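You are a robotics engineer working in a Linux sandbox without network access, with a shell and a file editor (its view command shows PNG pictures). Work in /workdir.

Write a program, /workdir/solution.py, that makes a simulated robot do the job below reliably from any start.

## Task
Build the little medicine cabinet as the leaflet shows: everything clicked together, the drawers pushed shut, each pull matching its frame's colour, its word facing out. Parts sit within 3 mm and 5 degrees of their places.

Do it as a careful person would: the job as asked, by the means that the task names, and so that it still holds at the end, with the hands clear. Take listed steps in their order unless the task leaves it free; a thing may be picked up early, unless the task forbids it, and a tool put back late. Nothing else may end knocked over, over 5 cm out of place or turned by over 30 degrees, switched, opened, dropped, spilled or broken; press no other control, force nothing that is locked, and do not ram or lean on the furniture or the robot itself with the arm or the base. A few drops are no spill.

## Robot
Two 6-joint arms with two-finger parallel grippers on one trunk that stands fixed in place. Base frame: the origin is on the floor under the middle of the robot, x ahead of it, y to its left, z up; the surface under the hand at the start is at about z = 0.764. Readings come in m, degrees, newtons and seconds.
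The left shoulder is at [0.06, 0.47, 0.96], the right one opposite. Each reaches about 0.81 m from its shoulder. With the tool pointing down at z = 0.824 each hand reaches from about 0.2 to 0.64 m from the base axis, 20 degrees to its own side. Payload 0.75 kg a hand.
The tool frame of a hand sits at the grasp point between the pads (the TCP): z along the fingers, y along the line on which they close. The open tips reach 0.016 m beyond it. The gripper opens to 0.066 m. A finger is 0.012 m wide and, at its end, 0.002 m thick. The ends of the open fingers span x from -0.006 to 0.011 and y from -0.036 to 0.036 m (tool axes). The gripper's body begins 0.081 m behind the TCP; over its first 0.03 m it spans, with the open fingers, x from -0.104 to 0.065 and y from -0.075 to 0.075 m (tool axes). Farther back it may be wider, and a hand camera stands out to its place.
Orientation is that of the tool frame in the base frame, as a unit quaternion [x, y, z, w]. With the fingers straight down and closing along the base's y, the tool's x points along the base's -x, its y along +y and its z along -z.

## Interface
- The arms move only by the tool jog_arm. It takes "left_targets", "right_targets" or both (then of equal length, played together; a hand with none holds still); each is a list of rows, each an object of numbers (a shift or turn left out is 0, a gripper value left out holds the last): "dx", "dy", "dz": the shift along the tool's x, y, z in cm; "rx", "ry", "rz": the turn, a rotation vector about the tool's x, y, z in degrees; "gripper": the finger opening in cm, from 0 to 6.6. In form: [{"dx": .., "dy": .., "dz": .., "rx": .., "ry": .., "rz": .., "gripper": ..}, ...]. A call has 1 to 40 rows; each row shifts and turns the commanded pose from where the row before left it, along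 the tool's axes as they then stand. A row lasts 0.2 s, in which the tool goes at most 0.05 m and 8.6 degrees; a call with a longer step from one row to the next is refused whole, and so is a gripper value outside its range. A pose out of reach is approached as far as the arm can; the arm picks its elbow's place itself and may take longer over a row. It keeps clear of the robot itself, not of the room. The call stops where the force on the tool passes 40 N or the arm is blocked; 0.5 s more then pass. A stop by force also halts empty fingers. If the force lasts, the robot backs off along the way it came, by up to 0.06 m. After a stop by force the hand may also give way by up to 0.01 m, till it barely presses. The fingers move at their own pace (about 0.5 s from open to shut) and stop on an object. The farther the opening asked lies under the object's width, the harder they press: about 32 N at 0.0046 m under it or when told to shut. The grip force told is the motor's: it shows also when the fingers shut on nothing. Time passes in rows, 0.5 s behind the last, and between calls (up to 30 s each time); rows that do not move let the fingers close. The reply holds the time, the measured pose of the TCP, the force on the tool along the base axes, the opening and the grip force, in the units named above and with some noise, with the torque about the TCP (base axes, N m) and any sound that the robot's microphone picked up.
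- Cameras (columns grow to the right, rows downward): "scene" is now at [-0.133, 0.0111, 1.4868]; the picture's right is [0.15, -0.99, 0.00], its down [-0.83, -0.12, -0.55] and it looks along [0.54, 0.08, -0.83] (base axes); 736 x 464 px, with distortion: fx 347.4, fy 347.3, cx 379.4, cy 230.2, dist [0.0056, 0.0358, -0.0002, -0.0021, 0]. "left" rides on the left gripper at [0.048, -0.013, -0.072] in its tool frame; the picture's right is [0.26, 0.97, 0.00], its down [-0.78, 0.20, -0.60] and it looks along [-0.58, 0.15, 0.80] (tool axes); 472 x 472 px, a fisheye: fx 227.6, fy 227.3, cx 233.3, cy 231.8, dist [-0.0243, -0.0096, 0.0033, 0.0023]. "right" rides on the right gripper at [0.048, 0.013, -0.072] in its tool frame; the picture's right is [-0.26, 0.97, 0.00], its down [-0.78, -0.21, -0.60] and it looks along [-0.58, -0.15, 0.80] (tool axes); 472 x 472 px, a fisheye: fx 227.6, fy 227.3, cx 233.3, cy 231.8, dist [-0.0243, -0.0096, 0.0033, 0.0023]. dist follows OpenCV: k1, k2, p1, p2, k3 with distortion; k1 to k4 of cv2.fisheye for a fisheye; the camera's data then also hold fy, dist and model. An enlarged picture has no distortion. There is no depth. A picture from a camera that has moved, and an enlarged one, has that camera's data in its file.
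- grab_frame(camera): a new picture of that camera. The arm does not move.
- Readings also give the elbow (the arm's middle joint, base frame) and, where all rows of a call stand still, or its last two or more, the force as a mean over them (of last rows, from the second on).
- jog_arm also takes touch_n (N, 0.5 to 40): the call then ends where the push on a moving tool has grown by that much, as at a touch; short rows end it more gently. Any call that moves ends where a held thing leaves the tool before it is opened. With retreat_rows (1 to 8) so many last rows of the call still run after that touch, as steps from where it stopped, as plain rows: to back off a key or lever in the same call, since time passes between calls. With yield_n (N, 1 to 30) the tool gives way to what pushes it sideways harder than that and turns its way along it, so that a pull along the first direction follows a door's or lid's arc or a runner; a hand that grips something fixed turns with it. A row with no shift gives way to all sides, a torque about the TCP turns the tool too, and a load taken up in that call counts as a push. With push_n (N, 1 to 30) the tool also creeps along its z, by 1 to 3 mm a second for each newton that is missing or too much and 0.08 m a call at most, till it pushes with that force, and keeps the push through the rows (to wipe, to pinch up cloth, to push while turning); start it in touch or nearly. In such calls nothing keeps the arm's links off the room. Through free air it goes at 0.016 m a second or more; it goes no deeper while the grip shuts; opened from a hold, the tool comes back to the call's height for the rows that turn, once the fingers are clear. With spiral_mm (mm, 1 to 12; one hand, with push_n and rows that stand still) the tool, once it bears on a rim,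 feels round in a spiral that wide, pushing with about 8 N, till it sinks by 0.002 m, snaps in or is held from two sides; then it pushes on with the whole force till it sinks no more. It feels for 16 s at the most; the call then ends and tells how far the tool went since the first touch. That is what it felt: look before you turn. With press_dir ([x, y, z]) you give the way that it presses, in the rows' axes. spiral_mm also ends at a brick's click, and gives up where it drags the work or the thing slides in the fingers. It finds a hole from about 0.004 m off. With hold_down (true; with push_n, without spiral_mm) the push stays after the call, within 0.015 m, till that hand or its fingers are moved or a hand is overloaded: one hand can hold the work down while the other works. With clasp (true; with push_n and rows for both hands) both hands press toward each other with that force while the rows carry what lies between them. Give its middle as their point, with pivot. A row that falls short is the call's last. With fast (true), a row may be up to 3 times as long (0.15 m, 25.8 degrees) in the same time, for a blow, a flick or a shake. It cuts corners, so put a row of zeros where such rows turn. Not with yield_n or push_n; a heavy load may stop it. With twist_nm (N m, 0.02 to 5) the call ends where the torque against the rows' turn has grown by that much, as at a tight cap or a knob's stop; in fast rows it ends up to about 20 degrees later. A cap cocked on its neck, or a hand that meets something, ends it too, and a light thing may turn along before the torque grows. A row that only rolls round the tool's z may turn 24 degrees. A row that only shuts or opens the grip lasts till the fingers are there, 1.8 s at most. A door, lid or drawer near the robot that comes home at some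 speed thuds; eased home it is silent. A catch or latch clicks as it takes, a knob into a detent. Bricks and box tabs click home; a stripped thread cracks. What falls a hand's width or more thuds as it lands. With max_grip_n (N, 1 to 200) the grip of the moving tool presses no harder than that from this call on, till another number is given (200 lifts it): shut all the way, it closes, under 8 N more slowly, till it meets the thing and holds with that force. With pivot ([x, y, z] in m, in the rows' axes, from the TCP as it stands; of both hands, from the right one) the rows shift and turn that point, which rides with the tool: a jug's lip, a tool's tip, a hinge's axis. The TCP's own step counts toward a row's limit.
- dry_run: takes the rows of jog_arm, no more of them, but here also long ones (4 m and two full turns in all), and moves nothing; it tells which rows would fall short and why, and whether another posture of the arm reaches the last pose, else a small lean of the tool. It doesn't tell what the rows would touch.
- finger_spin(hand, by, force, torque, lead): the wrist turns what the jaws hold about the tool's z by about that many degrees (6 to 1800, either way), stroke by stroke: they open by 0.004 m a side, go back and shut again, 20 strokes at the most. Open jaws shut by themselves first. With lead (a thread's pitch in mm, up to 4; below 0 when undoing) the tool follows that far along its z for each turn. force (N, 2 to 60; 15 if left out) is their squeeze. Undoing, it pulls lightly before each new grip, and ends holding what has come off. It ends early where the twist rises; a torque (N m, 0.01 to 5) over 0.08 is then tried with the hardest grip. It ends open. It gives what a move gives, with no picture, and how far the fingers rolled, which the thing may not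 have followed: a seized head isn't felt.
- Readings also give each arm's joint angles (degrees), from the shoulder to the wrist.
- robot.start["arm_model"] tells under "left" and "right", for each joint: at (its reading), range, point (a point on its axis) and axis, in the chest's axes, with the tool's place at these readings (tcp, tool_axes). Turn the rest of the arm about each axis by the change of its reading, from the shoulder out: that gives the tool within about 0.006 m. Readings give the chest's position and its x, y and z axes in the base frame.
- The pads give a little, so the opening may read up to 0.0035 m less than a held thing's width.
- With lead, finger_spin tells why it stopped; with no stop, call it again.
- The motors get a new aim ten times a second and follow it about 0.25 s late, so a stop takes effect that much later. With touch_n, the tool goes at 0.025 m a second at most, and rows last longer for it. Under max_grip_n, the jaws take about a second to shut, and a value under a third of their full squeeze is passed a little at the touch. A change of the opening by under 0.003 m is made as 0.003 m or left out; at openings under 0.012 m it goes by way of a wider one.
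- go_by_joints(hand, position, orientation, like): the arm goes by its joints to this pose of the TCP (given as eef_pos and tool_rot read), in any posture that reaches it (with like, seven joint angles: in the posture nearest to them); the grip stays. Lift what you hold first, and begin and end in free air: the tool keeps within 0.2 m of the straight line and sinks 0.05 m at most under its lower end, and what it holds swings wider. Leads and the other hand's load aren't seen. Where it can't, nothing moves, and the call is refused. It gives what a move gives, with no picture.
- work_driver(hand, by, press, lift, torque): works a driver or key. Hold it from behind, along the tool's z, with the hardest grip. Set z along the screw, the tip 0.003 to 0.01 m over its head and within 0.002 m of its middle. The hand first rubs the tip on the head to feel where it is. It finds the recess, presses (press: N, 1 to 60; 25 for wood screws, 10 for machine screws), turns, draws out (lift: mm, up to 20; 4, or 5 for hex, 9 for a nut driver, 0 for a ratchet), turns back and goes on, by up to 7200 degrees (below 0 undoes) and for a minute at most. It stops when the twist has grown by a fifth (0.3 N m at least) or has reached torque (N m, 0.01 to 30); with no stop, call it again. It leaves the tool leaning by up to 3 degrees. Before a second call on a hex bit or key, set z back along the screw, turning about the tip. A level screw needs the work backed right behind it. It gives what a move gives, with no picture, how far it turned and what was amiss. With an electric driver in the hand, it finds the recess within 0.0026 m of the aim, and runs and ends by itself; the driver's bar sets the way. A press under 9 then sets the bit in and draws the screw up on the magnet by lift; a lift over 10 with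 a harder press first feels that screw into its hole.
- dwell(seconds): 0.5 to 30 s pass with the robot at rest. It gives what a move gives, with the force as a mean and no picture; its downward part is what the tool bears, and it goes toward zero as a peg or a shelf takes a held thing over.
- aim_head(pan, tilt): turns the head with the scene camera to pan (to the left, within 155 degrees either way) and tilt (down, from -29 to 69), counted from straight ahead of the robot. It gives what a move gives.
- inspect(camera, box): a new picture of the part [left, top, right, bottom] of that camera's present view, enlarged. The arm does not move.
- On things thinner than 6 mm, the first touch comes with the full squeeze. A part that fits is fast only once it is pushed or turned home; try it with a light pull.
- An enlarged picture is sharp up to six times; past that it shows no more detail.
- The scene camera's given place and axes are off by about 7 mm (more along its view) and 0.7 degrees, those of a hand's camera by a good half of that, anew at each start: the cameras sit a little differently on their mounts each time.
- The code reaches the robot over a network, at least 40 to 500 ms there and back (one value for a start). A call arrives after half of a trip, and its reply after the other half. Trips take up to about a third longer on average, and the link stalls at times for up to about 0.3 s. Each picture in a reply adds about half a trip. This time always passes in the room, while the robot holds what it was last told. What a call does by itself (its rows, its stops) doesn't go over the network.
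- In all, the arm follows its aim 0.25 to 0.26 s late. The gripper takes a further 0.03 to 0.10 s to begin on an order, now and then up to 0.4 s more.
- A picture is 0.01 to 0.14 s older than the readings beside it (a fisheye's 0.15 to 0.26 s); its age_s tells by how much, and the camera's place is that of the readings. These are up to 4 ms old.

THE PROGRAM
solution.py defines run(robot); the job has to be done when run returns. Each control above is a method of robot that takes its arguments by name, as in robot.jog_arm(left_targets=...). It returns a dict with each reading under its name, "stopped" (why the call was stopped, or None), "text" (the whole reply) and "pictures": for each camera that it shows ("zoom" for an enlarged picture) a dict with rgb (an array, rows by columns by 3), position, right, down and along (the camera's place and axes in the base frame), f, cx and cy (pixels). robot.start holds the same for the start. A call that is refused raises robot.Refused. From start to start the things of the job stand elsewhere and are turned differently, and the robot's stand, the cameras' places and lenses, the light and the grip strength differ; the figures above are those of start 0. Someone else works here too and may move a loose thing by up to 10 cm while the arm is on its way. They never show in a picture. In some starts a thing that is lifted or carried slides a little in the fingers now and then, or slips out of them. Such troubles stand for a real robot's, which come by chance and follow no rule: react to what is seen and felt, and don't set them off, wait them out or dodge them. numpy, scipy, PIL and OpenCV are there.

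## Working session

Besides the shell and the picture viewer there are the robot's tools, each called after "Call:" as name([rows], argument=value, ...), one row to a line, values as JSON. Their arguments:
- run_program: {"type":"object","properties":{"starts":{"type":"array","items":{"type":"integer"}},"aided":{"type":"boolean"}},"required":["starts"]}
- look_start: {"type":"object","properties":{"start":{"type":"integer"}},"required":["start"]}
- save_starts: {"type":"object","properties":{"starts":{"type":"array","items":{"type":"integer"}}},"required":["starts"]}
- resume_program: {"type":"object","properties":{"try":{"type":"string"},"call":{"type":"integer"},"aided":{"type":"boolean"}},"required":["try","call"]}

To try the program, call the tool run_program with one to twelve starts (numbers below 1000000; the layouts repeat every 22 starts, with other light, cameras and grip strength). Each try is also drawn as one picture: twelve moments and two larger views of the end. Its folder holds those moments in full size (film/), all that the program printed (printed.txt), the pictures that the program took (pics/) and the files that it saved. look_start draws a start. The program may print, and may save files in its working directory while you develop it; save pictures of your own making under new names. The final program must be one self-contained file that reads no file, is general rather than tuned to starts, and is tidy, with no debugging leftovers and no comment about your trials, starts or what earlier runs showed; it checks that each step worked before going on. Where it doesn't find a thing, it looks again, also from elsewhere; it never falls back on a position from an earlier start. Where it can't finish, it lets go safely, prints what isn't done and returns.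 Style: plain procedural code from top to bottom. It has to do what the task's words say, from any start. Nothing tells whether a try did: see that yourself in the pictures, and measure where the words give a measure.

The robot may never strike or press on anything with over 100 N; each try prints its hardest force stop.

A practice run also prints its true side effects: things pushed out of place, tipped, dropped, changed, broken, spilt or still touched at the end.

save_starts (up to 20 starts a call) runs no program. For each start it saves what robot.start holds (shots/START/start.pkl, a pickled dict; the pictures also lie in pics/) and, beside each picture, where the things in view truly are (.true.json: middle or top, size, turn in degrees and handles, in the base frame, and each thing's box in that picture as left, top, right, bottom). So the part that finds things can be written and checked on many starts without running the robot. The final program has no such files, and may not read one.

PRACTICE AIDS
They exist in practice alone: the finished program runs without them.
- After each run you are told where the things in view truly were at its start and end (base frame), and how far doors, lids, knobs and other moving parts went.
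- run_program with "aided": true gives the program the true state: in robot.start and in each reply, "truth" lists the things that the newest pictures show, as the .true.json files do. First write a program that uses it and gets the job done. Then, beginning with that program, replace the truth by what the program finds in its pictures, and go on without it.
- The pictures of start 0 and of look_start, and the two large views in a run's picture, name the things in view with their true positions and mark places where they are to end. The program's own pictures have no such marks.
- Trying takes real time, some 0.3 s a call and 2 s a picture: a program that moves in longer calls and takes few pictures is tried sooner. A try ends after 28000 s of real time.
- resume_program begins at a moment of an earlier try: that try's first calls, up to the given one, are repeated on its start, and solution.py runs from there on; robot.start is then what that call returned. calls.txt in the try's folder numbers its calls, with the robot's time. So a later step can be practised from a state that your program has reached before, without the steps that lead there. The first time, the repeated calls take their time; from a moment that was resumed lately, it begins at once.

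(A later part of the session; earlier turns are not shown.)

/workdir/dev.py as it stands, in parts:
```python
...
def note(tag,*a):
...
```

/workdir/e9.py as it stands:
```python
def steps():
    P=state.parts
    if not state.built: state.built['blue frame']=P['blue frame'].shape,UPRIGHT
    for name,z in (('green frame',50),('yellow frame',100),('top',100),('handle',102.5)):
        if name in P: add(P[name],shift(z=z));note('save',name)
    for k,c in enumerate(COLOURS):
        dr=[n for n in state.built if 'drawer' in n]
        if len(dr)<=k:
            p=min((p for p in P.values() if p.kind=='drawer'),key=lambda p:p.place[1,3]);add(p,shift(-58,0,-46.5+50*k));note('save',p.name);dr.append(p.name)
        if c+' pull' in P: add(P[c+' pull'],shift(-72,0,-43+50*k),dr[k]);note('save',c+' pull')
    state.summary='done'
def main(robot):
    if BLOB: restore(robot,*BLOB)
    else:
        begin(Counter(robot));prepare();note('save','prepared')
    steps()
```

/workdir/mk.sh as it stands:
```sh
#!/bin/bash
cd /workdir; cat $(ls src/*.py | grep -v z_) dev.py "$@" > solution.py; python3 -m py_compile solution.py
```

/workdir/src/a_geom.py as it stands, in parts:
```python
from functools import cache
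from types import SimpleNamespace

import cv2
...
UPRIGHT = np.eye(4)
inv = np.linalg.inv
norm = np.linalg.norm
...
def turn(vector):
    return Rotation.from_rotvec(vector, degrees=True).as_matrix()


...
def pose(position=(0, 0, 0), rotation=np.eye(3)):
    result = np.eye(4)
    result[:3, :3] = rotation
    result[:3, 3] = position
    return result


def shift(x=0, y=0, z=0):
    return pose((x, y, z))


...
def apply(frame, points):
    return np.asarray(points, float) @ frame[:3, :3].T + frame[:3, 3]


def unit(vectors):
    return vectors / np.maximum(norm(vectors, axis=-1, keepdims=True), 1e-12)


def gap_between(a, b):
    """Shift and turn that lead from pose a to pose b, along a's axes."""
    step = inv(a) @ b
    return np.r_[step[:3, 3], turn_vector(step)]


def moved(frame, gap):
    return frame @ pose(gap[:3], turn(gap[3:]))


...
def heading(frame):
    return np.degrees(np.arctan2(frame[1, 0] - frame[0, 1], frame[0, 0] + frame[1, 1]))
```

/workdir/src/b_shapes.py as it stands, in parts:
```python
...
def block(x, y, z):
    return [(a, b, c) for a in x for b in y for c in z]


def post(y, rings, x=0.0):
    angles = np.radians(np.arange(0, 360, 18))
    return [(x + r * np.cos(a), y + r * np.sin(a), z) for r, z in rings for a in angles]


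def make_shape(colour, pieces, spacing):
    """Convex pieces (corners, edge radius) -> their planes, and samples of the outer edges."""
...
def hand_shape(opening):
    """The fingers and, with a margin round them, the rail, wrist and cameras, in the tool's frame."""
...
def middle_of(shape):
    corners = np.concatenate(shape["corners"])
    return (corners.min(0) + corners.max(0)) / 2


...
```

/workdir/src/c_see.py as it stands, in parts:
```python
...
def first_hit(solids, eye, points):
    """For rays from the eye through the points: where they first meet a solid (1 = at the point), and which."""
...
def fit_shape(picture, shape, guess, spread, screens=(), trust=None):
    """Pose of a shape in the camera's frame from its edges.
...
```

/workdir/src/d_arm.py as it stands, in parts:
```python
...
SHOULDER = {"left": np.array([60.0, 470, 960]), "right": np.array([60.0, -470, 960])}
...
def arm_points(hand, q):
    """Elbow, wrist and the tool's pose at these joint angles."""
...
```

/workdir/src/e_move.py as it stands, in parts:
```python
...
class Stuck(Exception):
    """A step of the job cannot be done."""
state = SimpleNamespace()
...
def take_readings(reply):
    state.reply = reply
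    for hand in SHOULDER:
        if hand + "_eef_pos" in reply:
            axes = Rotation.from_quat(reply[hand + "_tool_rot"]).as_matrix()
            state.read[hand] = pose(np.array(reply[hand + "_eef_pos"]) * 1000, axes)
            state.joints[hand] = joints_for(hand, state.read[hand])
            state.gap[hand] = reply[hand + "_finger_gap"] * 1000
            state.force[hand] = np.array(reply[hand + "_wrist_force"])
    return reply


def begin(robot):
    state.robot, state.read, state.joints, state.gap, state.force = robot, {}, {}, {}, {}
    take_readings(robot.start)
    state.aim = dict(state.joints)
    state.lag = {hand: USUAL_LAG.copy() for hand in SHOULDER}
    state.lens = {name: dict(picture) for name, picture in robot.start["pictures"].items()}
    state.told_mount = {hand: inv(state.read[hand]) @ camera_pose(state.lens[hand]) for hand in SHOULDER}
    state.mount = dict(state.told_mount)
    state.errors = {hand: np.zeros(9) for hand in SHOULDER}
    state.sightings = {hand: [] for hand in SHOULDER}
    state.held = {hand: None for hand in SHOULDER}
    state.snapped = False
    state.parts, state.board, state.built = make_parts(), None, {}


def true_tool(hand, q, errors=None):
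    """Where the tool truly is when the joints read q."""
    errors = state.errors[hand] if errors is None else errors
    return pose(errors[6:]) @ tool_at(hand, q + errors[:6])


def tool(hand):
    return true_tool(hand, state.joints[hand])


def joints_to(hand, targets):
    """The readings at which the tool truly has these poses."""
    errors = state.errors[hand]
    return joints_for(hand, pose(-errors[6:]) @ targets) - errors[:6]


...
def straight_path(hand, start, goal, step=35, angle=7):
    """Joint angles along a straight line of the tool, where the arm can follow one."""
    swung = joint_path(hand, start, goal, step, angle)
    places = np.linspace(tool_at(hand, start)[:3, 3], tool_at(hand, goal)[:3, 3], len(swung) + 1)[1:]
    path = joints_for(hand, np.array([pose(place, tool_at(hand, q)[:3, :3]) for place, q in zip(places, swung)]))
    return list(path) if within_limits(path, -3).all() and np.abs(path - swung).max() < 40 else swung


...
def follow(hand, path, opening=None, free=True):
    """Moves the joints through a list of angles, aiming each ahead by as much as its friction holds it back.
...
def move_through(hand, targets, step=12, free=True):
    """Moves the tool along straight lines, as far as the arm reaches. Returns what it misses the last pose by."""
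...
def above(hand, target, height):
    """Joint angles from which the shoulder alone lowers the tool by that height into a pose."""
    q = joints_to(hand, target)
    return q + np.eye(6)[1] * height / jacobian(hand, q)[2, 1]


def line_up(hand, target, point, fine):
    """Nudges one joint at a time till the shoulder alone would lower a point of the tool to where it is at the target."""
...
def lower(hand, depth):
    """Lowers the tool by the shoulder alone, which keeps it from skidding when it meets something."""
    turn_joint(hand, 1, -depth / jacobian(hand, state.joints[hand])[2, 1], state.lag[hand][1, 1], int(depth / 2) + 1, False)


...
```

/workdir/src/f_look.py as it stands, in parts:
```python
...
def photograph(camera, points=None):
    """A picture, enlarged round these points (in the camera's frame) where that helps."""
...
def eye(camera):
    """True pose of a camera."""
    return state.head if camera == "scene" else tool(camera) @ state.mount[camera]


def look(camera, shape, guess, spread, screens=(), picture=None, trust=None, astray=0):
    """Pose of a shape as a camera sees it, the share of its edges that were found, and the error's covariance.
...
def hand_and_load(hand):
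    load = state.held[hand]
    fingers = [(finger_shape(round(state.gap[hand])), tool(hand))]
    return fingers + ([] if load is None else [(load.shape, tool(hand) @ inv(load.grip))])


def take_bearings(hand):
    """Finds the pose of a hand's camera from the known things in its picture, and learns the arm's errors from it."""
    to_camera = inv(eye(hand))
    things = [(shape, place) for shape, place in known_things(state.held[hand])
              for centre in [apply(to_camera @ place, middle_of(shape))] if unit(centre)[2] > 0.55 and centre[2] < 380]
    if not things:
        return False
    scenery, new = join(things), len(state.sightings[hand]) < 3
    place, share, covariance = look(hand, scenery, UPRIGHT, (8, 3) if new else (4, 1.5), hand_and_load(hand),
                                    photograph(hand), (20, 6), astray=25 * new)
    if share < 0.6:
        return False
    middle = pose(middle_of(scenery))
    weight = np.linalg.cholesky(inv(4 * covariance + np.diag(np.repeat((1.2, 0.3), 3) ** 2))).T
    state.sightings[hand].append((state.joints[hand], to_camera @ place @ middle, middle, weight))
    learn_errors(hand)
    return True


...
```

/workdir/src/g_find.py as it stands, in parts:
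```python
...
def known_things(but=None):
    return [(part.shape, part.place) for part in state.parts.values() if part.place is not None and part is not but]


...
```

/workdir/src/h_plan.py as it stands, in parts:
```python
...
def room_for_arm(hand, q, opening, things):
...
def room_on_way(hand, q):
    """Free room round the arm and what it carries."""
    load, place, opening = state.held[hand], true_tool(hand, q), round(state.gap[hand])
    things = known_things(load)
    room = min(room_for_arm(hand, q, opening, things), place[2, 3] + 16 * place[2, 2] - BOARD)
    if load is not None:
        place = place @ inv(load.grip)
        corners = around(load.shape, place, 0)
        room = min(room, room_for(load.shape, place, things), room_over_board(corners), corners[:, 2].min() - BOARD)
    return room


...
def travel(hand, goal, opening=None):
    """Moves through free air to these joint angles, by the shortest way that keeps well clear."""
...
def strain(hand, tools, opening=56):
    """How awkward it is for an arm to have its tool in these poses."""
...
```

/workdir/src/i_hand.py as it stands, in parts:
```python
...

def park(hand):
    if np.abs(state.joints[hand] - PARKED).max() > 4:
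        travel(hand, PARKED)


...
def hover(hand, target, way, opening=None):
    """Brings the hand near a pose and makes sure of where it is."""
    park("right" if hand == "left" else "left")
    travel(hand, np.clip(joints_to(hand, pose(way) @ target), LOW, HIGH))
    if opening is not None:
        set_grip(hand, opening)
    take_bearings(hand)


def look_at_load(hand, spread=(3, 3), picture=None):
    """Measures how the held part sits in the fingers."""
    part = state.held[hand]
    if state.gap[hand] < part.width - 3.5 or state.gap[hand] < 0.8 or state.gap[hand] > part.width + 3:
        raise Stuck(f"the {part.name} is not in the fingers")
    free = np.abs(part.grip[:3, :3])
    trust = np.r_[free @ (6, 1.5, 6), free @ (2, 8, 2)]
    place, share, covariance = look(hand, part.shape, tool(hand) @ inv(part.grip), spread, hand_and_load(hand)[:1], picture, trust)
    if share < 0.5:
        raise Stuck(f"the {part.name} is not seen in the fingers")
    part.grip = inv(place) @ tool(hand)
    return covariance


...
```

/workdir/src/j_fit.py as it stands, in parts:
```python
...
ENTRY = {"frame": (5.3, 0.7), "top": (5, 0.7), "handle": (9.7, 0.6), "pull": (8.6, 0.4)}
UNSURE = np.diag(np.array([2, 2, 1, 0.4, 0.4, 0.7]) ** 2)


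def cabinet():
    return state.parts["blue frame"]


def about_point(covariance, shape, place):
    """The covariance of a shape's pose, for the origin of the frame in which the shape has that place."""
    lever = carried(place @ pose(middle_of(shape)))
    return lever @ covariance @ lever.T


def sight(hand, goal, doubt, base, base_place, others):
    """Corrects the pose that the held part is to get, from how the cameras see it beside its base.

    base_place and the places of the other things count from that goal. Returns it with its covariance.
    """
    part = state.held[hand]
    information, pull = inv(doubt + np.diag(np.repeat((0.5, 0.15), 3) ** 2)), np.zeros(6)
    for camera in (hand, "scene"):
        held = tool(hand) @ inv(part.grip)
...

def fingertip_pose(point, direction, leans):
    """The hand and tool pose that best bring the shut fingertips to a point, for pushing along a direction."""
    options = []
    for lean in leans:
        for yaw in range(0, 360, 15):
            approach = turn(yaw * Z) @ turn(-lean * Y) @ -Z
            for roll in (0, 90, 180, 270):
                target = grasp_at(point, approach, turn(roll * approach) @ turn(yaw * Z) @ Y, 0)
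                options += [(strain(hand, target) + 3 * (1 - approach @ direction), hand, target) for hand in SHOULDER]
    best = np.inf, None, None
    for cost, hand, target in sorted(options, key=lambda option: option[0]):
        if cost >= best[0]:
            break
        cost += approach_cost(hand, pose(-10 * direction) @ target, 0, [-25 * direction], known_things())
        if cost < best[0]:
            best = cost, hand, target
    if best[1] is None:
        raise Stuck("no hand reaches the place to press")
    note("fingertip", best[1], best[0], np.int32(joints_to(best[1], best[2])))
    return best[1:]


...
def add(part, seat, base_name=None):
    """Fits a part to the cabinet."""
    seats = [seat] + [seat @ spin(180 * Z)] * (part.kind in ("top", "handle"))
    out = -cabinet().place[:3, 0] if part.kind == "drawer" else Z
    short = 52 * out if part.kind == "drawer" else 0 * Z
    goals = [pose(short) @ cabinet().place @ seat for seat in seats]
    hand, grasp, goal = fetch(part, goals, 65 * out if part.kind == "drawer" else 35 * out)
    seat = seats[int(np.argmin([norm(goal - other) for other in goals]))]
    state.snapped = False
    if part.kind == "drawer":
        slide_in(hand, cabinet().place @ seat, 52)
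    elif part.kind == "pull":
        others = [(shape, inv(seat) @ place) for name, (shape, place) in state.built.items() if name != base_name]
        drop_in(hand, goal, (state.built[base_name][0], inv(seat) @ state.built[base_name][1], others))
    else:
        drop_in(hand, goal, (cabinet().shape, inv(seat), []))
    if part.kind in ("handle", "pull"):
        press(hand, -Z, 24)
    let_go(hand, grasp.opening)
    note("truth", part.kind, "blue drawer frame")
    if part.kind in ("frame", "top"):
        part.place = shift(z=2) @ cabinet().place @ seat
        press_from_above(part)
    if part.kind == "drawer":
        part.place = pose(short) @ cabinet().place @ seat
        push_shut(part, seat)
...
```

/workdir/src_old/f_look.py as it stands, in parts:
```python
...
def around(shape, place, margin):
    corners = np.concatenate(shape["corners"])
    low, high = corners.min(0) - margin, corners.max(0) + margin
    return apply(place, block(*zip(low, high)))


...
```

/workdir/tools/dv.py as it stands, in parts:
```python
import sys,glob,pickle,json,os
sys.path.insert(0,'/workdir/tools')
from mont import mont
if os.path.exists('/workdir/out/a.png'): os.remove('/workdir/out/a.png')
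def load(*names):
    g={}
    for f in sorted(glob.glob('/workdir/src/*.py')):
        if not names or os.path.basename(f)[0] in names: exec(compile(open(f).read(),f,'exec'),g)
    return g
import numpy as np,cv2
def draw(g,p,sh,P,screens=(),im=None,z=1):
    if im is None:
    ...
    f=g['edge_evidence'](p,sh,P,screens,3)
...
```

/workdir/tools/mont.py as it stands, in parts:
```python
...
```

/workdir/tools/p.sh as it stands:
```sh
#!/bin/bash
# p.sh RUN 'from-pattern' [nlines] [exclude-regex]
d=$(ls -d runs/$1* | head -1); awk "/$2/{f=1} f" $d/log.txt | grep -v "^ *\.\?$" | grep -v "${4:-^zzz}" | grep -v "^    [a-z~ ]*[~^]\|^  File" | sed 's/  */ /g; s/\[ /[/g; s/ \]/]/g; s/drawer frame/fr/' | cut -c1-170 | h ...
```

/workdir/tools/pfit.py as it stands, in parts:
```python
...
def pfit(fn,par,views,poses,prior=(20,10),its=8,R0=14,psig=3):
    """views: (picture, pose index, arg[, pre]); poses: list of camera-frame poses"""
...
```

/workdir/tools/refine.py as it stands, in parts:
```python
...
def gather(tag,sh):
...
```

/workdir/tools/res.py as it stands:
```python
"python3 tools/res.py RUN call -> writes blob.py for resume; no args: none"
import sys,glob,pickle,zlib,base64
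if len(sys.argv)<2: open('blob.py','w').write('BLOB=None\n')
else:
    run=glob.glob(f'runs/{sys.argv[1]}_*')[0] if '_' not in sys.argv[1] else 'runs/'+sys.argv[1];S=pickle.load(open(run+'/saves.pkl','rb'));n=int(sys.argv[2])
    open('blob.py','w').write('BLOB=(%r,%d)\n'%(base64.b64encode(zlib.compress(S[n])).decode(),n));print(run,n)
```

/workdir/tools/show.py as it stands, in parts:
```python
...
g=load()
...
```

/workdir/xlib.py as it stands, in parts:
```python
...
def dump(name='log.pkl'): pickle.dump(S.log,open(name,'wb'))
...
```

```bash
cd /workdir && python3 - <<'EOF'
s=open('src/j_fit.py').read()
a=s.index('def sight(');b=s.index('def fingertip_pose')
new='''def watch(hand, part, goal):
    """Brings a free hand's camera to where it sees, from the side, a part meet the cabinet."""
    things = known_things() + [(hand_shape(round(state.gap[other(hand)])), tool(other(hand)))]
    corners = apply(goal, part.shape["edges"][::len(part.shape["edges"]) // 25, :3])
    point, side = apply(goal, middle_of(part.shape) * (part.kind != "drawer")), np.sign(-SHOULDER[hand][1])
    options = []
    for yaw, slope, reach, dip in product((45, 60, 75, 90), (15, 25, 35, 45), (200, 250, 300), (26, 40, 55)):
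        swing = turn((heading(goal if part.kind in ("drawer", "pull") else UPRIGHT) + side * yaw) * Z)
        camera = point - reach * swing @ turn(slope * Y) @ X
        view = pose(camera, swing @ turn((90 + slope + dip) * Y) @ turn(side * 0 * X)) @ pose(-state.mount[hand][:3, 3])
        options.append((strain(hand, view) + abs(yaw - 70) / 40 + slope / 40 + reach / 200, camera, view))
    best = np.inf, None
    for cost, camera, view in sorted(options, key=lambda option: option[0]):
        if cost >= best[0]:
            break
        screens = [solid @ inv(place) for shape, place in things if shape is not part.shape for solid in shape["solids"]]
        cost += 3 * np.mean(first_hit(screens, camera, corners)[0] < 0.97)
        cost += 0.3 * max(25 - room_for_arm(hand, joints_to(hand, view), 66, things), 0)
        if cost < best[0]:
            best = cost, view
    if best[1] is None:
        return False
    note("watch", hand, best[0], np.int32(best[1][:3, 3]), np.int32(joints_to(hand, best[1])))
    travel(hand, joints_to(hand, best[1]), 66)
    return take_bearings(hand)


def sight(hand, cameras, goal, seat, base):
    """Corrects the pose that the held part is to get, and its grip, from how the cameras see it beside its base."""
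    part = state.held[hand]
    shape, base_seat, others = base
    pictures = {}
    for camera in cameras:
        points = np.r_[around(part.shape, part.place, 10), around(part.shape, goal, 16)]
        pictures[camera] = photograph(camera, apply(inv(eye(camera)), points))
    known = cabinet().place @ seat
    relative, bases = inv(goal) @ part.place, {}
    for spread in ((4, 4), (1.5, 1.5)):
        information, pull = np.diag(np.repeat((6.0, 5.0), 3) ** -2), np.zeros(6)
        for camera, picture in pictures.items():
            seen_goal = bases.get(camera, goal if camera == hand else known)
            seen = seen_goal @ moved(relative, inv(information) @ pull)
            screens = [(other_shape, seen_goal @ inv(seat) @ place) for other_shape, place in others]
            screens += [(hand_shape if camera != hand else finger_shape)(round(state.gap[hand])), seen @ part.grip],
            found, share, base_doubt = look(camera, shape, seen_goal @ inv(seat) @ base_seat, (spread[0], 1), screens + [(part.shape, seen)], picture, (6, 1.5))
            if share < 0.55:
                continue
            bases[camera] = found @ inv(base_seat) @ seat
            seen, share, part_doubt = look(camera, part.shape, bases[camera] @ inv(seen_goal) @ seen, spread, screens + [(shape, found)], picture, (6, 5))
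            if share < 0.55:
                continue
            ray = np.r_[seen[:3, :3].T @ (seen - eye(camera))[:3, 3], 0, 0, 0]
            doubt = about_point(part_doubt, part.shape, UPRIGHT) + about_point(base_doubt, shape, inv(seen) @ found)
            doubt += np.diag(np.repeat((0.2, 0.3), 3) ** 2) + np.outer(ray, ray) * 0.004 ** 2
            gap = gap_between(relative, inv(bases[camera]) @ seen)
            note("sight", camera, gap, np.sqrt(np.diag(doubt)))
            information += inv(doubt)
            pull += inv(doubt) @ gap
        if not pull.any():
            raise Stuck(f"the place for the {part.name} is not seen")
        relative = moved(relative, inv(information) @ pull)
    note("relative", gap_between(UPRIGHT, relative), np.sqrt(np.diag(inv(information))))
    held = pose(rotation=goal[:3, :3] @ relative[:3, :3])
    held[:3, 3] = (tool(hand) - held @ part.grip)[:3, 3]
    part.place, part.grip = held, inv(held) @ tool(hand)
    return held @ inv(relative)


def drop_in(hand, seat, base):
    """Lowers the held part onto its base till it has caught there."""
    part, goal = state.held[hand], cabinet().place @ seat
    entry, fine = ENTRY[part.kind]
    hover(hand, goal @ part.grip, (entry + 22) * Z)
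    cameras = [other(hand)] * watch(other(hand), part, shift(z=entry) @ goal) + ["scene"] + [hand] * (part.kind == "pull")
    goal = sight(hand, cameras, goal, seat, base)
    for _ in range(8):
        start = above(hand, shift(z=entry) @ goal @ part.grip, 5)
        follow(hand, straight_path(hand, state.joints[hand], joints_to(hand, shift(z=entry + 14) @ goal @ part.grip), 8))
        follow(hand, straight_path(hand, state.joints[hand], start, 4))
        goal = sight(hand, cameras, goal, seat, base)
        note("truth", part.name.split()[0], "blue drawer frame")
        foot = inv(part.grip) @ shift(z=-50 * (part.kind == "frame"))
        line_up(hand, shift(z=entry) @ goal @ part.grip, foot, fine)
        note("truth", part.name.split()[0], "blue drawer frame")
        lower(hand, (part.place - goal)[2, 3] - entry + 6)
        miss = gap_between(shift(z=entry) @ goal, part.place)
        note("lowered", miss, state.force[hand])
        note("truth", part.name.split()[0], "blue drawer frame")
        if miss[2] < -(2 if entry < 6 else 3):
            return
    raise Stuck(f"the {part.name} does not go into its place")


def slide_in(hand, seat, base, short):
    """Carries the held drawer into its frame, till it is `short` of being shut."""
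    part, seat = state.held[hand], seat @ shift(z=1.8)
    goal = cabinet().place @ seat
    hover(hand, goal @ shift(x=-130) @ part.grip, 4 * Z)
    cameras = [other(hand)] * watch(other(hand), part, goal @ shift(x=-115)) + ["scene", hand]
    goal = sight(hand, cameras, goal, seat, base)
    for _ in range(8):
        move_through(hand, [goal @ shift(x=x) @ part.grip for x in (-128, -115)], 5)
        goal = sight(hand, cameras, goal, seat, base)
        miss = gap_between(goal @ shift(x=-5), part.place @ shift(x=110))
        note("miss", miss)
        if np.abs(miss[1:3]).max() > 1.5 or norm(miss[3:]) > 1.5:
            continue
        move_through(hand, [goal @ shift(x=-102) @ part.grip], 2, free=False)
        note("truth", "small drawer", "blue drawer frame")
        move_through(hand, [goal @ shift(x=-short) @ part.grip], 4, free=False)
        note("truth", "small drawer", "blue drawer frame")
        return
    raise Stuck(f"the {part.name} does not go into its frame")


'''
s=s[:a]+new+s[b:]
a=s.index('    if part.kind == "drawer":\n        slide_in');b=s.index('    if part.kind in ("handle", "pull"):\n        press')
s=s[:a]+'''    if part.kind == "drawer":
        slide_in(hand, seat, (cabinet().shape, UPRIGHT, []), 52)
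    elif part.kind == "pull":
        drop_in(hand, seat, (*state.built[base_name], [built for name, built in state.built.items() if name != base_name]))
    else:
        drop_in(hand, seat, (cabinet().shape, UPRIGHT, []))
'''+s[b:]
s=s.replace('UNSURE = np.diag(np.array([2, 2, 1, 0.4, 0.4, 0.7]) ** 2)\n','')
s=s.replace(" @ turn(side * 0 * X))",")")
s=s.replace('''    park(hand)
    state.built[part.name]''','''    park(other(hand))
    park(hand)
    state.built[part.name]''')
open('src/j_fit.py','w').write(s)
s=open('src/a_geom.py').read()
s=s.replace("from functools import cache\n","from functools import cache\nfrom itertools import product\n")
open('src/a_geom.py','w').write(s)
s=open('src/e_move.py').read()
s=s.replace('''            state.force[hand] = np.array(reply[hand + "_wrist_force"])
''','''            state.force[hand] = np.array(reply[hand + "_wrist_force"])
            if state.held[hand] is not None:
                state.held[hand].place = tool(hand) @ inv(state.held[hand].grip)
''')
s=s.replace('''    take_readings(robot.start)
    state.aim''','''    state.held = {hand: None for hand in SHOULDER}
    take_readings(robot.start)
    state.aim''').replace('''    state.held = {hand: None for hand in SHOULDER}
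    state.snapped''','''    state.snapped''')
s=s.replace('''def true_tool(''','''def other(hand):
    return "right" if hand == "left" else "left"


def true_tool(''')
open('src/e_move.py','w').write(s)
s=open('src/i_hand.py').read()
s=s.replace('park("right" if hand == "left" else "left")','park(other(hand))')
s=s.replace('''    part.grip = inv(place) @ tool(hand)
    return covariance''','''    part.place, part.grip = place, inv(place) @ tool(hand)''').replace("place, share, covariance = look(hand, part.shape, tool(hand) @ inv(part.grip), spread","place, share, _ = look(hand, part.shape, tool(hand) @ inv(part.grip), spread")
open('src/i_hand.py','w').write(s)
s=open('src/h_plan.py').read()
s=s.replace('''    things = known_things(load)
    room = min''','''    things = known_things(load) + [(hand_shape(66), tool(other(hand)))]
    room = min''')
open('src/h_plan.py','w').write(s)
s=open('src/f_look.py').read()
s=s.replace("known_things(state.held[hand])\n","known_things(state.held[hand] or state.held[other(hand)])\n")
s=s.replace('''    return fingers + ([] if load is None else [(load.shape, tool(hand) @ inv(load.grip))])''','''    return fingers + [(load.shape, load.place) for load in state.held.values() if load is not None]''').replace('''    load = state.held[hand]
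    fingers''','''    fingers''')
open('src/f_look.py','w').write(s)
EOF
grep -n "\bother\b" src/*.py | grep -v "other(" | cut -c1-150
```

```text
src/b_shapes.py:22:            for k, other in enumerate(neighbours):
src/b_shapes.py:23:                if other < face or planes[face, :3] @ planes[other, :3] > 0.9999:
src/b_shapes.py:28:                    samples.append(np.r_[a + s * (b - a), unit(b - a), planes[face, :3], planes[other, :3], radius])
src/c_see.py:62:    for other, other_place in screens:
src/c_see.py:64:        keep &= first_hit(other["solids"], apply(to_other, eye), apply(to_other, point + outward))[0] > 1
src/c_see.py:135:        unlike = np.max([seen_as[other] * (0.5 if other == "white" else 1) for other in seen_as if other != colour], 0)
src/f_look.py:32:    screens = [(other, to_camera @ place) for other, place in screens if in_front(to_camera, other, place, shape, guess)]
src/h_plan.py:24:    for other, other_place in things:
src/h_plan.py:26:        room = min(room, distance(other, apply(relative, shape["edges"][:, :3])),
src/h_plan.py:27:                   distance(shape, apply(inv(relative), other["edges"][:, :3])))
src/h_plan.py:43:    for other, other_place in things:
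src/h_plan.py:44:        low, high = around(other, UPRIGHT, 0)[[0, -1]]
src/h_plan.py:150:    """Poses in which the part can rest on the board, well clear of the other things."""
src/j_fit.py:200:    seat = seats[int(np.argmin([norm(goal - other) for other in goals]))]
```

```bash
cd /workdir && sed -i 's/\bother(/other_hand(/g' src/*.py && python3 - <<'EOF'
s=open('src/j_fit.py').read()
s=s.replace('''            screens += [(hand_shape if camera != hand else finger_shape)(round(state.gap[hand])), seen @ part.grip],
''','''            screens += hand_and_load(hand)[:1] if camera == hand else [(hand_shape(round(state.gap[hand])), seen @ part.grip)]
''')
open('src/j_fit.py','w').write(s)
EOF
python3 tools/res.py 022 156 && ./mk.sh blob.py e9.py; grep "==" runs/022*/log.txt; head -3 runs/022*/calls.txt; tail -2 runs/022*/calls.txt | cut -c1-200
```

```text
runs/022_start3 156
== yellow frame call 95 t=0
== top call 136 t=0
== set down call 156 t=0
1 2.8 s jog_arm
2 7.6 s jog_arm
3 8.8 s aim_head
283 470.4 s jog_arm
284 472.9 s jog_arm
```

Call:
resume_program(try="022_start3", call=156, aided=true)

```text
start 3: the program ran to its end; ended at 363 s after 40 calls; force stops 0; side effects: none; picture: runs/023_start3/film.png
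truly, at the start (base frame, m): blue drawer frame middle [0.445, 0.22, 0.801], turned -90.0 degrees; small drawer middle [0.34, 0.515, 0.794], turned -90.0 degrees; small drawer middle [0.34, 0.37, 0.794], turned -90.0 degrees; small drawer middle [0.34, 0.07, 0.794], turned -90.0 degrees; green drawer frame middle [0.505, 0.37, 0.8], turned -90.0 degrees; yellow drawer frame middle [0.505, 0.515, 0.8], turned -90.0 degrees; cabinet top middle [0.505, 0.07, 0.783], turned -90.0 degrees; carrying handle middle [0.54, -0.07, 0.794], turned -90.0 degrees; blue drawer pull middle [0.419, -0.043, 0.781], turned -48.0 degrees; green drawer pull middle [0.487, -0.108, 0.781], turned -54.0 degrees; yellow drawer pull middle [0.283, -0.094, 0.781], turned 108.0 degrees; medicine cabinet kit board middle [0.415, 0.22, 0.768], turned -90.0 degrees; medicine cabinet leaflet middle [0.703, 0.21, 0.897], turned -92.0 degrees
truly, at the end (base frame, m): blue drawer frame middle [0.45, 0.222, 0.801], turned -90.0 degrees; small drawer middle [0.34, 0.515, 0.794], turned -90.0 degrees; small drawer middle [0.34, 0.37, 0.794], turned -90.0 degrees; small drawer middle [0.426, 0.065, 0.794], turned -90.0 degrees; green drawer frame middle [0.45, 0.222, 0.852], turned -90.0 degrees; yellow drawer frame middle [0.45, 0.222, 0.902], turned -90.0 degrees; cabinet top middle [0.45, 0.222, 0.935], turned -90.0 degrees; carrying handle middle [0.419, 0.224, 0.941], turned -92.0 degrees; blue drawer pull middle [0.419, -0.043, 0.781], turned -48.0 degrees; green drawer pull middle [0.487, -0.108, 0.781], turned -54.0 degrees; yellow drawer pull middle [0.283, -0.094, 0.781], turned 108.0 degrees; medicine cabinet kit board middle [0.415, 0.22, 0.768], turned -90.0 degrees; medicine cabinet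 leaflet middle [0.703, 0.21, 0.897], turned -92.0 degrees
truly, parts that move: right tool box catch turns from 0 (shut) to 100 (open) degrees: 0 at the start, 0 to 0 on the way, 0 at the end
Traceback (most recent call last): | line 1563, in run | line 1582, in main | line 1571, in steps | line 1509, in add | <run_path>.Stuck: the handle did not click in |
```

```bash
cd /workdir && tools/p.sh 023 '' 170 '^zzz' 
```

```text
 . plan handle 1 0.07 2 [('left', [330, -39, 816], [-61, 54, 47, -2, 77, 27]), ('left', [460, 220, 975], [-31, 22, 74, -1, 84, 57])]
 . travel right 28 0.0
 . travel left 24 0.0
 ~left blue/green/red/yellow #0 0.82 [14.4 27.6 -3.1 2.2 -1.2 0.3]
 . errors left [-0.43 0.78 -0.25 1.53 -1.63 0.32 5.47 1.03 3.54] shift [0.54 2.21 1.33 0.35 0.1 0.05]
 ~left red #1 0.84 [0.4 3.2 5.3 0.2 -2. -0.1]
 . at [1.77 2.18 -13.13] [-0.14 1.25 0.09]
 . at [0.64 0.05 -1.29] [-0.12 0.11 0.03]
 . gap 15.1
 . at [-1.18 4.73 -9.32] [0.21 1.39 -0.19]
 ~left red #2 0.77 [-1.1 -6. -6.6 -0.7 3.4 -0.5]
 . grip [5.46 -1.8 -5.34 -3.68 0.81 -0.46]
 . travel left 23 9.86
 ~left blue/green/white/yellow #3 0.50 [72.5 33.5 -41.1 1.8 -4.4 -0.3]
 . watch right 2.11 [414 10 984] [49 35 53 12 73 -29]
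 . travel right 30 0.0
 ~right blue/green/white/yellow #4 0.56 [-0.8 6.9 -0.7 0.7 0.1 0.4]
 ~scene blue/green/white/yellow #5 0.73 [0.4 0.3 0.1 0.2 -0.3 -0.1]
 ~scene red #6 0.82 [2.6 3.3 -1.6 1.6 -2.1 1.8]
 . sight scene [2.65 3.3 -1.59 1.56 -2.11 1.83] [2.83 0.95 2.87 0.46 0.63 0.53]
 ~scene blue/green/white/yellow #7 0.73 [0. 0. -0. 0. -0. -0.]
 ~scene red #8 0.82 [0.9 0.3 -0.9 0.1 -0.1 0.1]
 . sight scene [0.9 0.26 -0.92 0.05 -0.06 0.08] [2.94 0.98 2.99 0.47 0.64 0.55]
 . relative [2.44 1.63 29.77 1.22 -2.25 1.73] [2.4 0.81 2.44 0.46 0.63 0.54]
 ~scene blue/green/white/yellow #9 0.75 [0.4 0.3 -0.1 0.2 -0.2 -0.1]
 ~scene red #10 0.85 [1.9 0.4 -1.2 -0.3 -0.3 -0.6]
 . sight scene [1.85 0.39 -1.21 -0.31 -0.3 -0.56] [2.9 1.14 2.86 0.48 0.62 0.55]
 ~scene blue/green/white/yellow #11 0.74 [0. 0. -0. 0. -0. -0.]
 ~scene red #12 0.86 [0.6 0.2 -0.6 -0.3 0. -0.3]
 . sight scene [0.56 0.17 -0.56 -0.3 0.01 -0.31] [2.92 1.19 2.88 0.48 0.62 0.55]
 . relative [1.73 -0.15 14.07 -0.92 -0.89 -0.76] [2.38 0.98 2.36 0.47 0.62 0.54]
 true blue fr [0.45, 0.222, 0.801] -90.0 0
 true carrying handle [0.445, 0.22, 0.973] -92.0 1
 . line up [-1.63 0.08 0. 0.63 0.44 0.76] 4.36
 . line up [0.7 -1.53 0. 0.33 -0.17 0.75] 3.97
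 . line up [0.46 -1.42 0. 0.34 0.01 0.75] 3.79
 . line up [0.37 -1.09 0. 0.48 -0.02 0.91] 4.09
 . line up [-0.09 -0.92 0. 0.54 0.02 0.91] 4.4
 . line up [1.88 0.55 0. 0.94 -0.18 0.91] 3.27
 . line up [0.31 -1.5 0. 0.39 0.25 0.76] 3.02
 . line up [1.9 0.5 0. 0.87 -0.08 0.75] 3.08
 . line up [0.77 -0.59 0. 0.7 0.26 0.76] 2.11
 . line up [-0.12 0.09 0. 0.73 0.43 0.76] 2.85
 . line up [0.17 -0.13 0. 0.78 0.31 -0.21] 2.53
 true blue fr [0.45, 0.222, 0.801] -90.0 0
 true carrying handle [0.443, 0.22, 0.972] -90.0 1
 . lowered [-1.08 0.7 -5.22 -0.37 0.16 0.12] [-5.5 2.7 0.9]
 true blue fr [0.45, 0.222, 0.801] -90.0 0
 true carrying handle [0.443, 0.22, 0.964] -91.0 1
 . press 3 [0.1 -0.1 -0.29] [3.7 -3.9 11.2]
 . press 6 [-0.2 -0.23 -0.36] [2.4 -2. 12.3]
 . press 9 [-0.3 -0.33 -0.35] [-1.8 0. 11.1]
 . press 12 [-0.4 -0.24 -0.44] [1.4 -2.2 16.7]
 . press 15 [-1. -0.36 -0.42] [-2.7 -0.5 16.5]
 . press 18 [-0.9 -0.26 -0.5] [4.2 -4. 26.2]
 . press 21 [-1.1 -0.27 -0.5] [-1.7 -0.8 23.7]
 . press 24 [-1.2 -0.28 -0.6] [-1. -1.7 27.3]
 . at [-2.02 1.51 -2.87] [0.32 0.17 -0.21]
 true blue fr [0.45, 0.222, 0.801] -90.0 0
 true carrying handle [0.419, 0.224, 0.941] -92.0 90
 true blue fr [0.45, 0.222, 0.801] -90.0 0
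 true carrying handle [0.419, 0.224, 0.941] -92.0 90
Traceback (most recent call last): | line 1563, in run | line 1582, in main | line 1571, in steps | line 1509, in add | <run_path>.Stuck: the handle did not click in | 
```

```bash
cd /workdir && python3 tools/show.py 023 3 1.0 1 2 3 4 0 10
```

```text
(no output)
```

View /workdir/out/a.png

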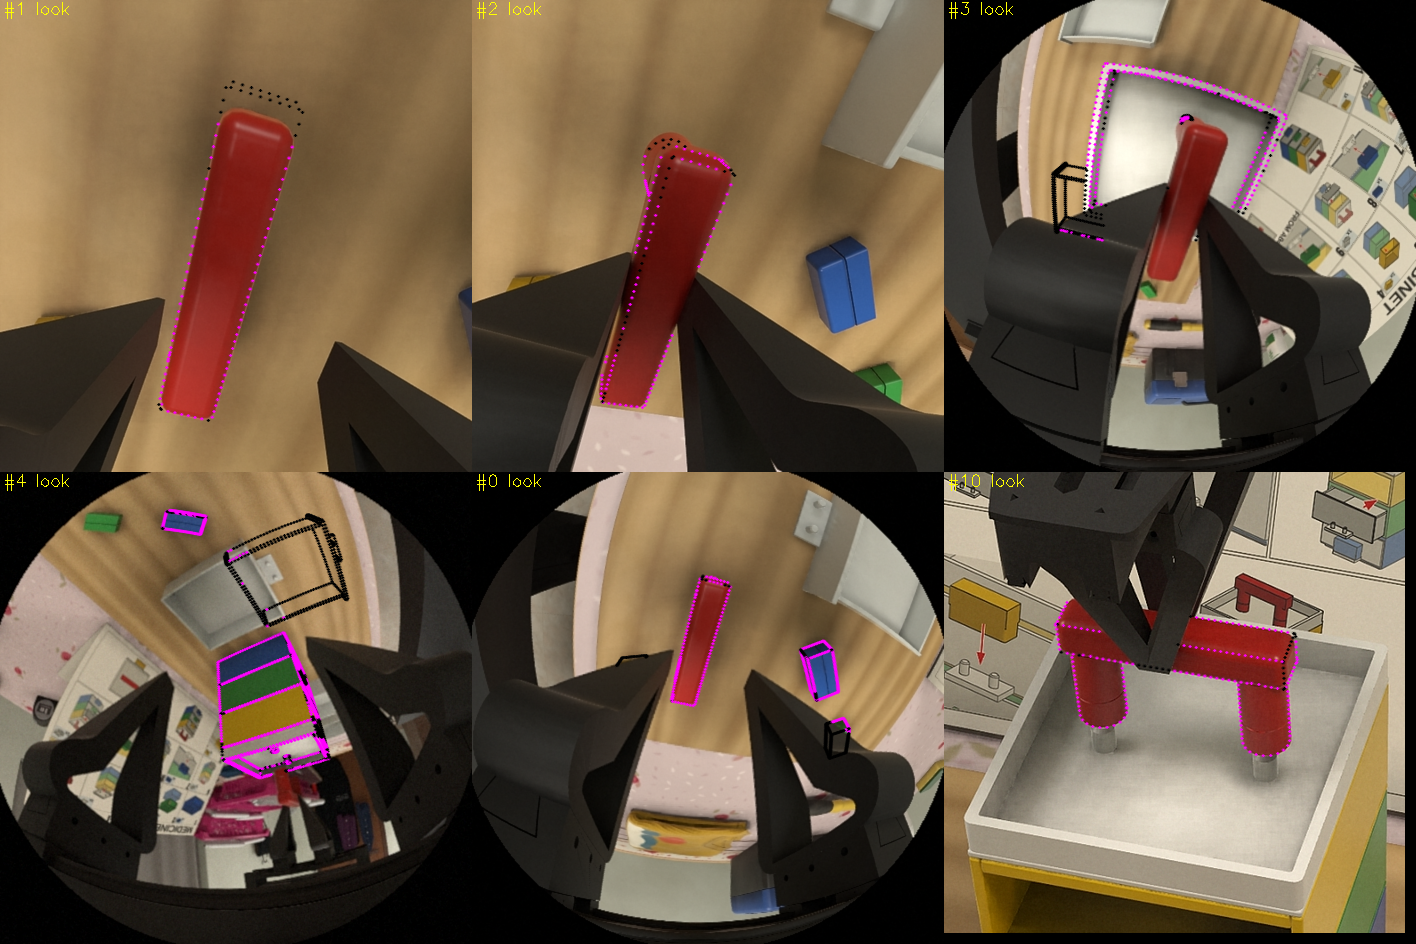

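```bash
cd /workdir && cat tools/pfit.py; cat > tools/refine2.py <<'EOF'
import sys;sys.argv=['x'];exec(open('tools/refine.py').read().split("FP=dict")[0])
def handle(p,r):
    pieces = [(block((-p['bw'], p['bw']), (-38, 38), (p['bz'], p['top'])), r)]
    pieces += [(post(s * p['py'], [(p['r'], 0), (p['r'], p['bz']+2)]), 0) for s in (-1, 1)]
    return make_shape("red", pieces, 1.3)
par=dict(bw=8,bz=29,r=8,top=42,py=28)
V=gather('handle',handle(par,2.5))
for run in('022','023'):
    L=pickle.load(open(glob.glob(f'runs/{run}_*')[0]+'/log.pkl','rb'))
    for i,r in enumerate(L):
        if set(r['shape']['colours'])=={'red'} and i<54:
            p=dict(r['p']);P,s,_=fit_shape(p,handle(par,2.5),r['place'],(5,4),r['screens'],(20,8));print(i,'%.2f'%s,end=' ')
            if s>0.8: V.append((p,P))
print(len(V))
for a in (2.1,2.5,3,3.5):
    q,P=pfit(handle,par,[(p,k,a) for k,(p,_) in enumerate(V)],[P for _,P in V],its=6,R0=6)
EOF
python3 tools/refine2.py
```

```text
import sys,time;sys.path.insert(0,'tools')
from dv import *
g=load();globals().update(g)
from scipy.spatial import cKDTree
np.set_printoptions(precision=2,suppress=True,linewidth=170)
def pfit(fn,par,views,poses,prior=(20,10),its=8,R0=14,psig=3):
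    """views: (picture, pose index, arg[, pre]); poses: list of camera-frame poses"""
    names=list(par);x=np.array([par[k] for k in names],float);x0=x.copy();P0=[p.copy() for p in poses];n=len(x)
    for it in range(its):
        R=max(4,int(R0*0.75**it));H=np.zeros((n+6*len(poses),)*2);b=np.zeros(len(H));cache={};tot=0;cnt=0
        for p,k,arg in views:
            if arg not in cache:
                sh=fn(dict(zip(names,x)),arg);D=[]
                for j in range(n):
                    s2=fn(dict(zip(names,x+0.003*np.eye(n)[j])),arg)
                    f=lambda e:np.c_[e[:,:3],np.abs(e[:,3:6])]
                    d,i=cKDTree(f(s2['edges'])).query(f(sh['edges']));D.append((s2['edges'][i,:3]-sh['edges'][:,:3])/0.003*(d<0.02)[:,None])
                cache[arg]=sh,np.array(D).reshape(n,len(sh['edges']),3)
            sh,D=cache[arg]
            f=edge_evidence(p,sh,poses[k],(),R)
            if f is None: continue
            sl,ev,cl,px,nr,idx=f;o=np.arange(-R,R+1);w=ev*np.exp(-0.5*(o/(R/2.5))**2);t=w.sum(1);off=w@o/np.maximum(t,1e-9)
            wt=t/(t+0.3)/(1+(off/(R/3))**2)/2
            J=np.zeros((len(idx),len(H)));J[:,:n]=np.einsum('jni,ni->nj',D[:,idx],sl[:,:3]);J[:,n+6*k:n+6*k+6]=sl
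            H+=(J.T*wt)@J;b+=(J.T*wt)@off;tot+=(ev[:,R-1:R+2].max(1)>0.2).sum();cnt+=cl.sum()
            mid=pose(middle_of(sh))
        pr=np.r_[np.full(n,psig**-2.),np.tile(np.repeat(prior,3)**-2.,len(poses))]
        dr=np.r_[x-x0,np.concatenate([gap_between(a@mid,c@mid) for a,c in zip(P0,poses)])]
        d=np.linalg.solve(H+np.diag(pr),b-pr*dr);x+=d[:n]
        for k in range(len(poses)):
            s=d[n+6*k:n+6*k+6];poses[k]=poses[k]@mid@pose(s[:3],turn(s[3:]))@inv(mid)
    sd=np.sqrt(np.diag(inv(H+np.diag(pr))))
    print('share %.2f'%(tot/cnt),', '.join('%s=%.2f(%.2f)'%(k,v,s) for k,v,s in zip(names,x,sd)))
    return dict(zip(names,x)),poses
0.81 0.90 0.85 0.92 0.93 0.93 0.95 0.83 1.03 0.92 0.89 1.15 
29 0.88 30 0.88 32 0.81 33 0.87 35 0.96 36 0.85 38 0.83 40 0.86 42 0.87 44 0.91 46 0.75 48 0.97 50 0.79 52 0.99 1 0.95 2 0.88 6 0.86 8 0.85 10 0.93 12 0.92 30
share 0.94 bw=7.81(0.01), bz=29.54(0.13), r=7.99(0.01), top=41.69(0.11), py=28.46(0.02)
share 0.94 bw=7.83(0.01), bz=29.23(0.12), r=7.98(0.01), top=41.76(0.11), py=28.42(0.02)
share 0.93 bw=7.85(0.01), bz=28.88(0.12), r=7.96(0.01), top=41.85(0.11), py=28.35(0.02)
share 0.93 bw=7.87(0.01), bz=28.52(0.12), r=7.94(0.01), top=41.94(0.11), py=28.29(0.02)
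```

```bash
cd /workdir && python3 - <<'EOF'
import json,glob
for t in json.load(open(glob.glob('shots/0/pics/*scene.true.json')[0] if glob.glob('shots/0/pics/*scene.true.json') else glob.glob('shots/0/*scene*.true.json')[0])):
    print(t['name'],t.get('size'))
EOF
sed -i "s/(-38, 38), (p\['bz'\], p\['top'\])/(-p['L'], p['L']), (p['bz'], p['top'])/; s/s \* p\['py'\]/s * 28/; s/py=28/L=38/; s/(2.1,2.5,3,3.5)/(2.5,3,4)/" tools/refine2.py; python3 tools/refine2.py | tail -3
```

```text
share 0.94 bw=7.71(0.01), bz=28.80(0.12), r=7.86(0.01), top=41.18(0.11), L=37.45(0.03)
share 0.93 bw=7.75(0.01), bz=28.51(0.12), r=7.86(0.01), top=41.35(0.11), L=37.53(0.03)
share 0.93 bw=7.84(0.01), bz=27.91(0.12), r=7.86(0.01), top=41.69(0.11), L=37.71(0.03)Traceback (most recent call last):
  File "<stdin>", line 3, in <module>
TypeError: string indices must be integers, not 'str'
```

```bash
cd /workdir && python3 - <<'EOF'
import pickle,glob,numpy as np
np.set_printoptions(precision=2,suppress=True,linewidth=170)
M=pickle.load(open(glob.glob('runs/023_*')[0]+'/moves.pkl','rb'))
for m in M[1:8]:
    print(m['h'],m['n'],len(m['aims']),'aim0',m['aims'][0],'\n     aim-2',m['aims'][-2],'aim-1',m['aims'][-1],'\n     q',m['q'],'q-aim',m['q']-m['aims'][-1],m['F'])
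S=pickle.load(open(glob.glob('runs/022_*')[0]+'/saves.pkl','rb'))
import types
print(pickle.loads(S[156])[1]['lag'])
EOF
```

```text
left 158 27 aim0 [  0.14 -25.24 111.99   0.09  92.86  -0.05] 
     aim-2 [-61.64  52.67  43.49  -2.35  84.75  27.2 ] aim-1 [-61.59  52.25  43.85  -1.94  84.19  27.22] 
     q [-61.67  53.42  42.5   -1.29  85.12  27.15] q-aim [-0.08  1.18 -1.35  0.65  0.93 -0.07] [ 3.7 -6.8  1.1]
left 159 2 aim0 [-61.59  52.25  43.85  -1.94  84.19  27.22] 
     aim-2 [-61.59  52.25  43.85  -1.94  84.19  27.22] aim-1 [-61.59  52.25  43.85  -1.94  84.19  27.22] 
     q [-61.73  53.37  42.73  -1.15  84.87  27.08] q-aim [-0.14  1.12 -1.12  0.79  0.68 -0.14] [ 0.8  0.3 -0.4]
left 162 6 aim0 [-61.59  52.25  43.85  -1.94  84.19  27.22] 
     aim-2 [-62.59  50.65  50.45   0.65  77.62  25.91] aim-1 [-62.53  50.86  50.4    0.09  78.01  25.92] 
     q [-62.63  52.75  49.74   0.85  78.27  25.9 ] q-aim [-0.1   1.9  -0.65  0.76  0.25 -0.02] [  7.4 -13.3  -2.1]
left 163 6 aim0 [-62.53  50.86  50.4    0.09  78.01  25.92] 
     aim-2 [-62.54  51.28  51.72  -0.44  75.3   25.86] aim-1 [-62.54  51.81  51.56  -0.03  75.68  25.86] 
     q [-62.65  52.63  51.18   0.34  75.93  25.89] q-aim [-0.11  0.82 -0.38  0.36  0.25  0.03] [ 0.1  0.4 -0.2]
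left 164 2 aim0 [-62.54  51.81  51.56  -0.03  75.68  25.86] 
     aim-2 [-62.54  51.81  51.56  -0.03  75.68  25.86] aim-1 [-62.54  51.81  51.56  -0.03  75.68  25.86] 
     q [-62.69  52.57  51.3    0.49  75.8   25.81] q-aim [-0.15  0.77 -0.26  0.51  0.12 -0.04] [ 4.  -6.7  1.4]
left 165 7 aim0 [-62.54  51.81  51.56  -0.03  75.68  25.86] 
     aim-2 [-62.58  48.76  47.76   0.2   82.21  25.98] aim-1 [-62.58  48.76  47.76   0.2   82.21  25.98] 
     q [-62.74  50.32  48.68   0.88  82.01  25.68] q-aim [-0.16  1.57  0.91  0.67 -0.19 -0.3 ] [ 0.  -1.7 -3.7]
left 167 26 aim0 [-62.58  48.76  47.76   0.2   82.21  25.98] 
     aim-2 [-32.45  17.24  74.48   1.37  85.5   55.95] aim-1 [-32.51  17.77  74.29   0.92  85.89  55.95] 
     q [-32.67  18.42  74.18   1.05  85.66  56.13] q-aim [-0.16  0.66 -0.11  0.12 -0.23  0.18] [ 3.2 -2.3  0.6]
{'left': array([[-0.07,  0.5 ,  0.53,  0.32,  0.66,  0.08],
       [-0.18, -0.35, -0.18, -0.5 , -0.46,  0.13]]), 'right': array([[-0.42,  1.14,  0.14,  0.85,  0.24, -0.34],
       [ 0.27, -0.31, -0.16, -0.23, -0.19, -0.03]])}
```

```bash
cd /workdir && cat > tools/lagfit.py <<'EOF'
import sys;sys.path.insert(0,'tools')
from dv import *
g=load();globals().update(g);np.set_printoptions(precision=2,suppress=True,linewidth=170)
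rows=[]
for f in sorted(glob.glob('runs/*/moves.pkl')):
    M=pickle.load(open(f,'rb'));last={}
    for m in M:
        h=m['h'];A=m['aims'];q0=last.get(h);last[h]=m['q']
        if q0 is None or len(A)<6 or m['x'].strip() or abs(m['F'][2])>9: continue
        if not(np.allclose(A[-2],A[-3],atol=1e-6) and not np.allclose(A[-1],A[-2])): continue
        d=A[-3]-A[max(len(A)-8,1)];d1=A[-4]-A[-6] if len(A)>6 else d
        e,w,T=arm_points(h,m['q']);u=unit((w-SHOULDER[h])*(1,1,0));r=lambda p:(p-SHOULDER[h])@u/300
        mv=m['q']-q0
        rows.append(dict(run=f[5:8],h=h,dir=np.where((d*d1>0)&(np.abs(d)>0.7)&(np.abs(mv)>0.3),np.sign(d),0),lag=m['q']-A[-2],re=r(e),rw=r(w),rt=r(T[:3,3]),held=m['held'],n=len(A),speed=np.abs(A[-5]-A[-6]),q=m['q']))
print(len(rows),sorted({r['run'] for r in rows}))
for j in range(6):
    for s in(-1,1):
        R=[r for r in rows if r['dir'][j]==s]
        y=np.array([r['lag'][j] for r in R]);
        F=np.array([[1,r['re'],r['rw']-r['re'],r['rt']-r['rw'],r['h']=='left',min(r['speed'][j],4)] for r in R],float)
        c=np.linalg.lstsq(F,y,rcond=None)[0]
        print(j,s,len(R),'mean %.2f sd %.2f -> %.2f'%(y.mean(),y.std(),(y-F@c).std()),c)
pickle.dump(rows,open('out/lag.pkl','wb'))
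EOF
python3 tools/lagfit.py
```

```text
113 ['020', '021', '022', '023']
0 -1 13 mean -0.06 sd 0.38 -> 0.14 [ 1.18  1.14 -2.07 -2.18  0.14  0.02]
0 1 17 mean 0.01 sd 0.20 -> 0.12 [ 0.62  0.   -0.9   1.07 -0.03  0.11]
1 -1 23 mean 1.00 sd 0.59 -> 0.18 [-8.9   2.03  7.68 11.9   1.83  0.05]
1 1 51 mean -0.25 sd 0.33 -> 0.25 [-2.43  0.3   1.87  0.15  0.4  -0.04]
2 -1 42 mean 0.47 sd 0.50 -> 0.34 [ 1.09 -0.88 -0.12  1.66 -0.39  0.11]
2 1 55 mean -0.65 sd 0.40 -> 0.26 [-0.4  -0.94  0.07  4.43  0.21 -0.01]
3 -1 4 mean 0.76 sd 0.14 -> 0.00 [ 0.18  1.   -0.07 -0.45  0.   -0.03]
3 1 4 mean -0.26 sd 0.08 -> 0.00 [  8.09 -21.34   0.7   25.87   1.15  -0.44]
4 -1 67 mean 0.60 sd 0.37 -> 0.25 [ 0.54  0.75 -0.6  -2.37  0.18  0.03]
4 1 35 mean -0.28 sd 0.27 -> 0.20 [ 2.57  0.42 -3.44  0.12  0.23  0.12]
5 -1 12 mean 0.05 sd 0.24 -> 0.21 [ 3.81  0.02 -3.64 -0.41 -0.29 -0.01]
5 1 22 mean 0.09 sd 0.18 -> 0.13 [-0.48 -0.22  0.42  1.15  0.2   0.01]
```

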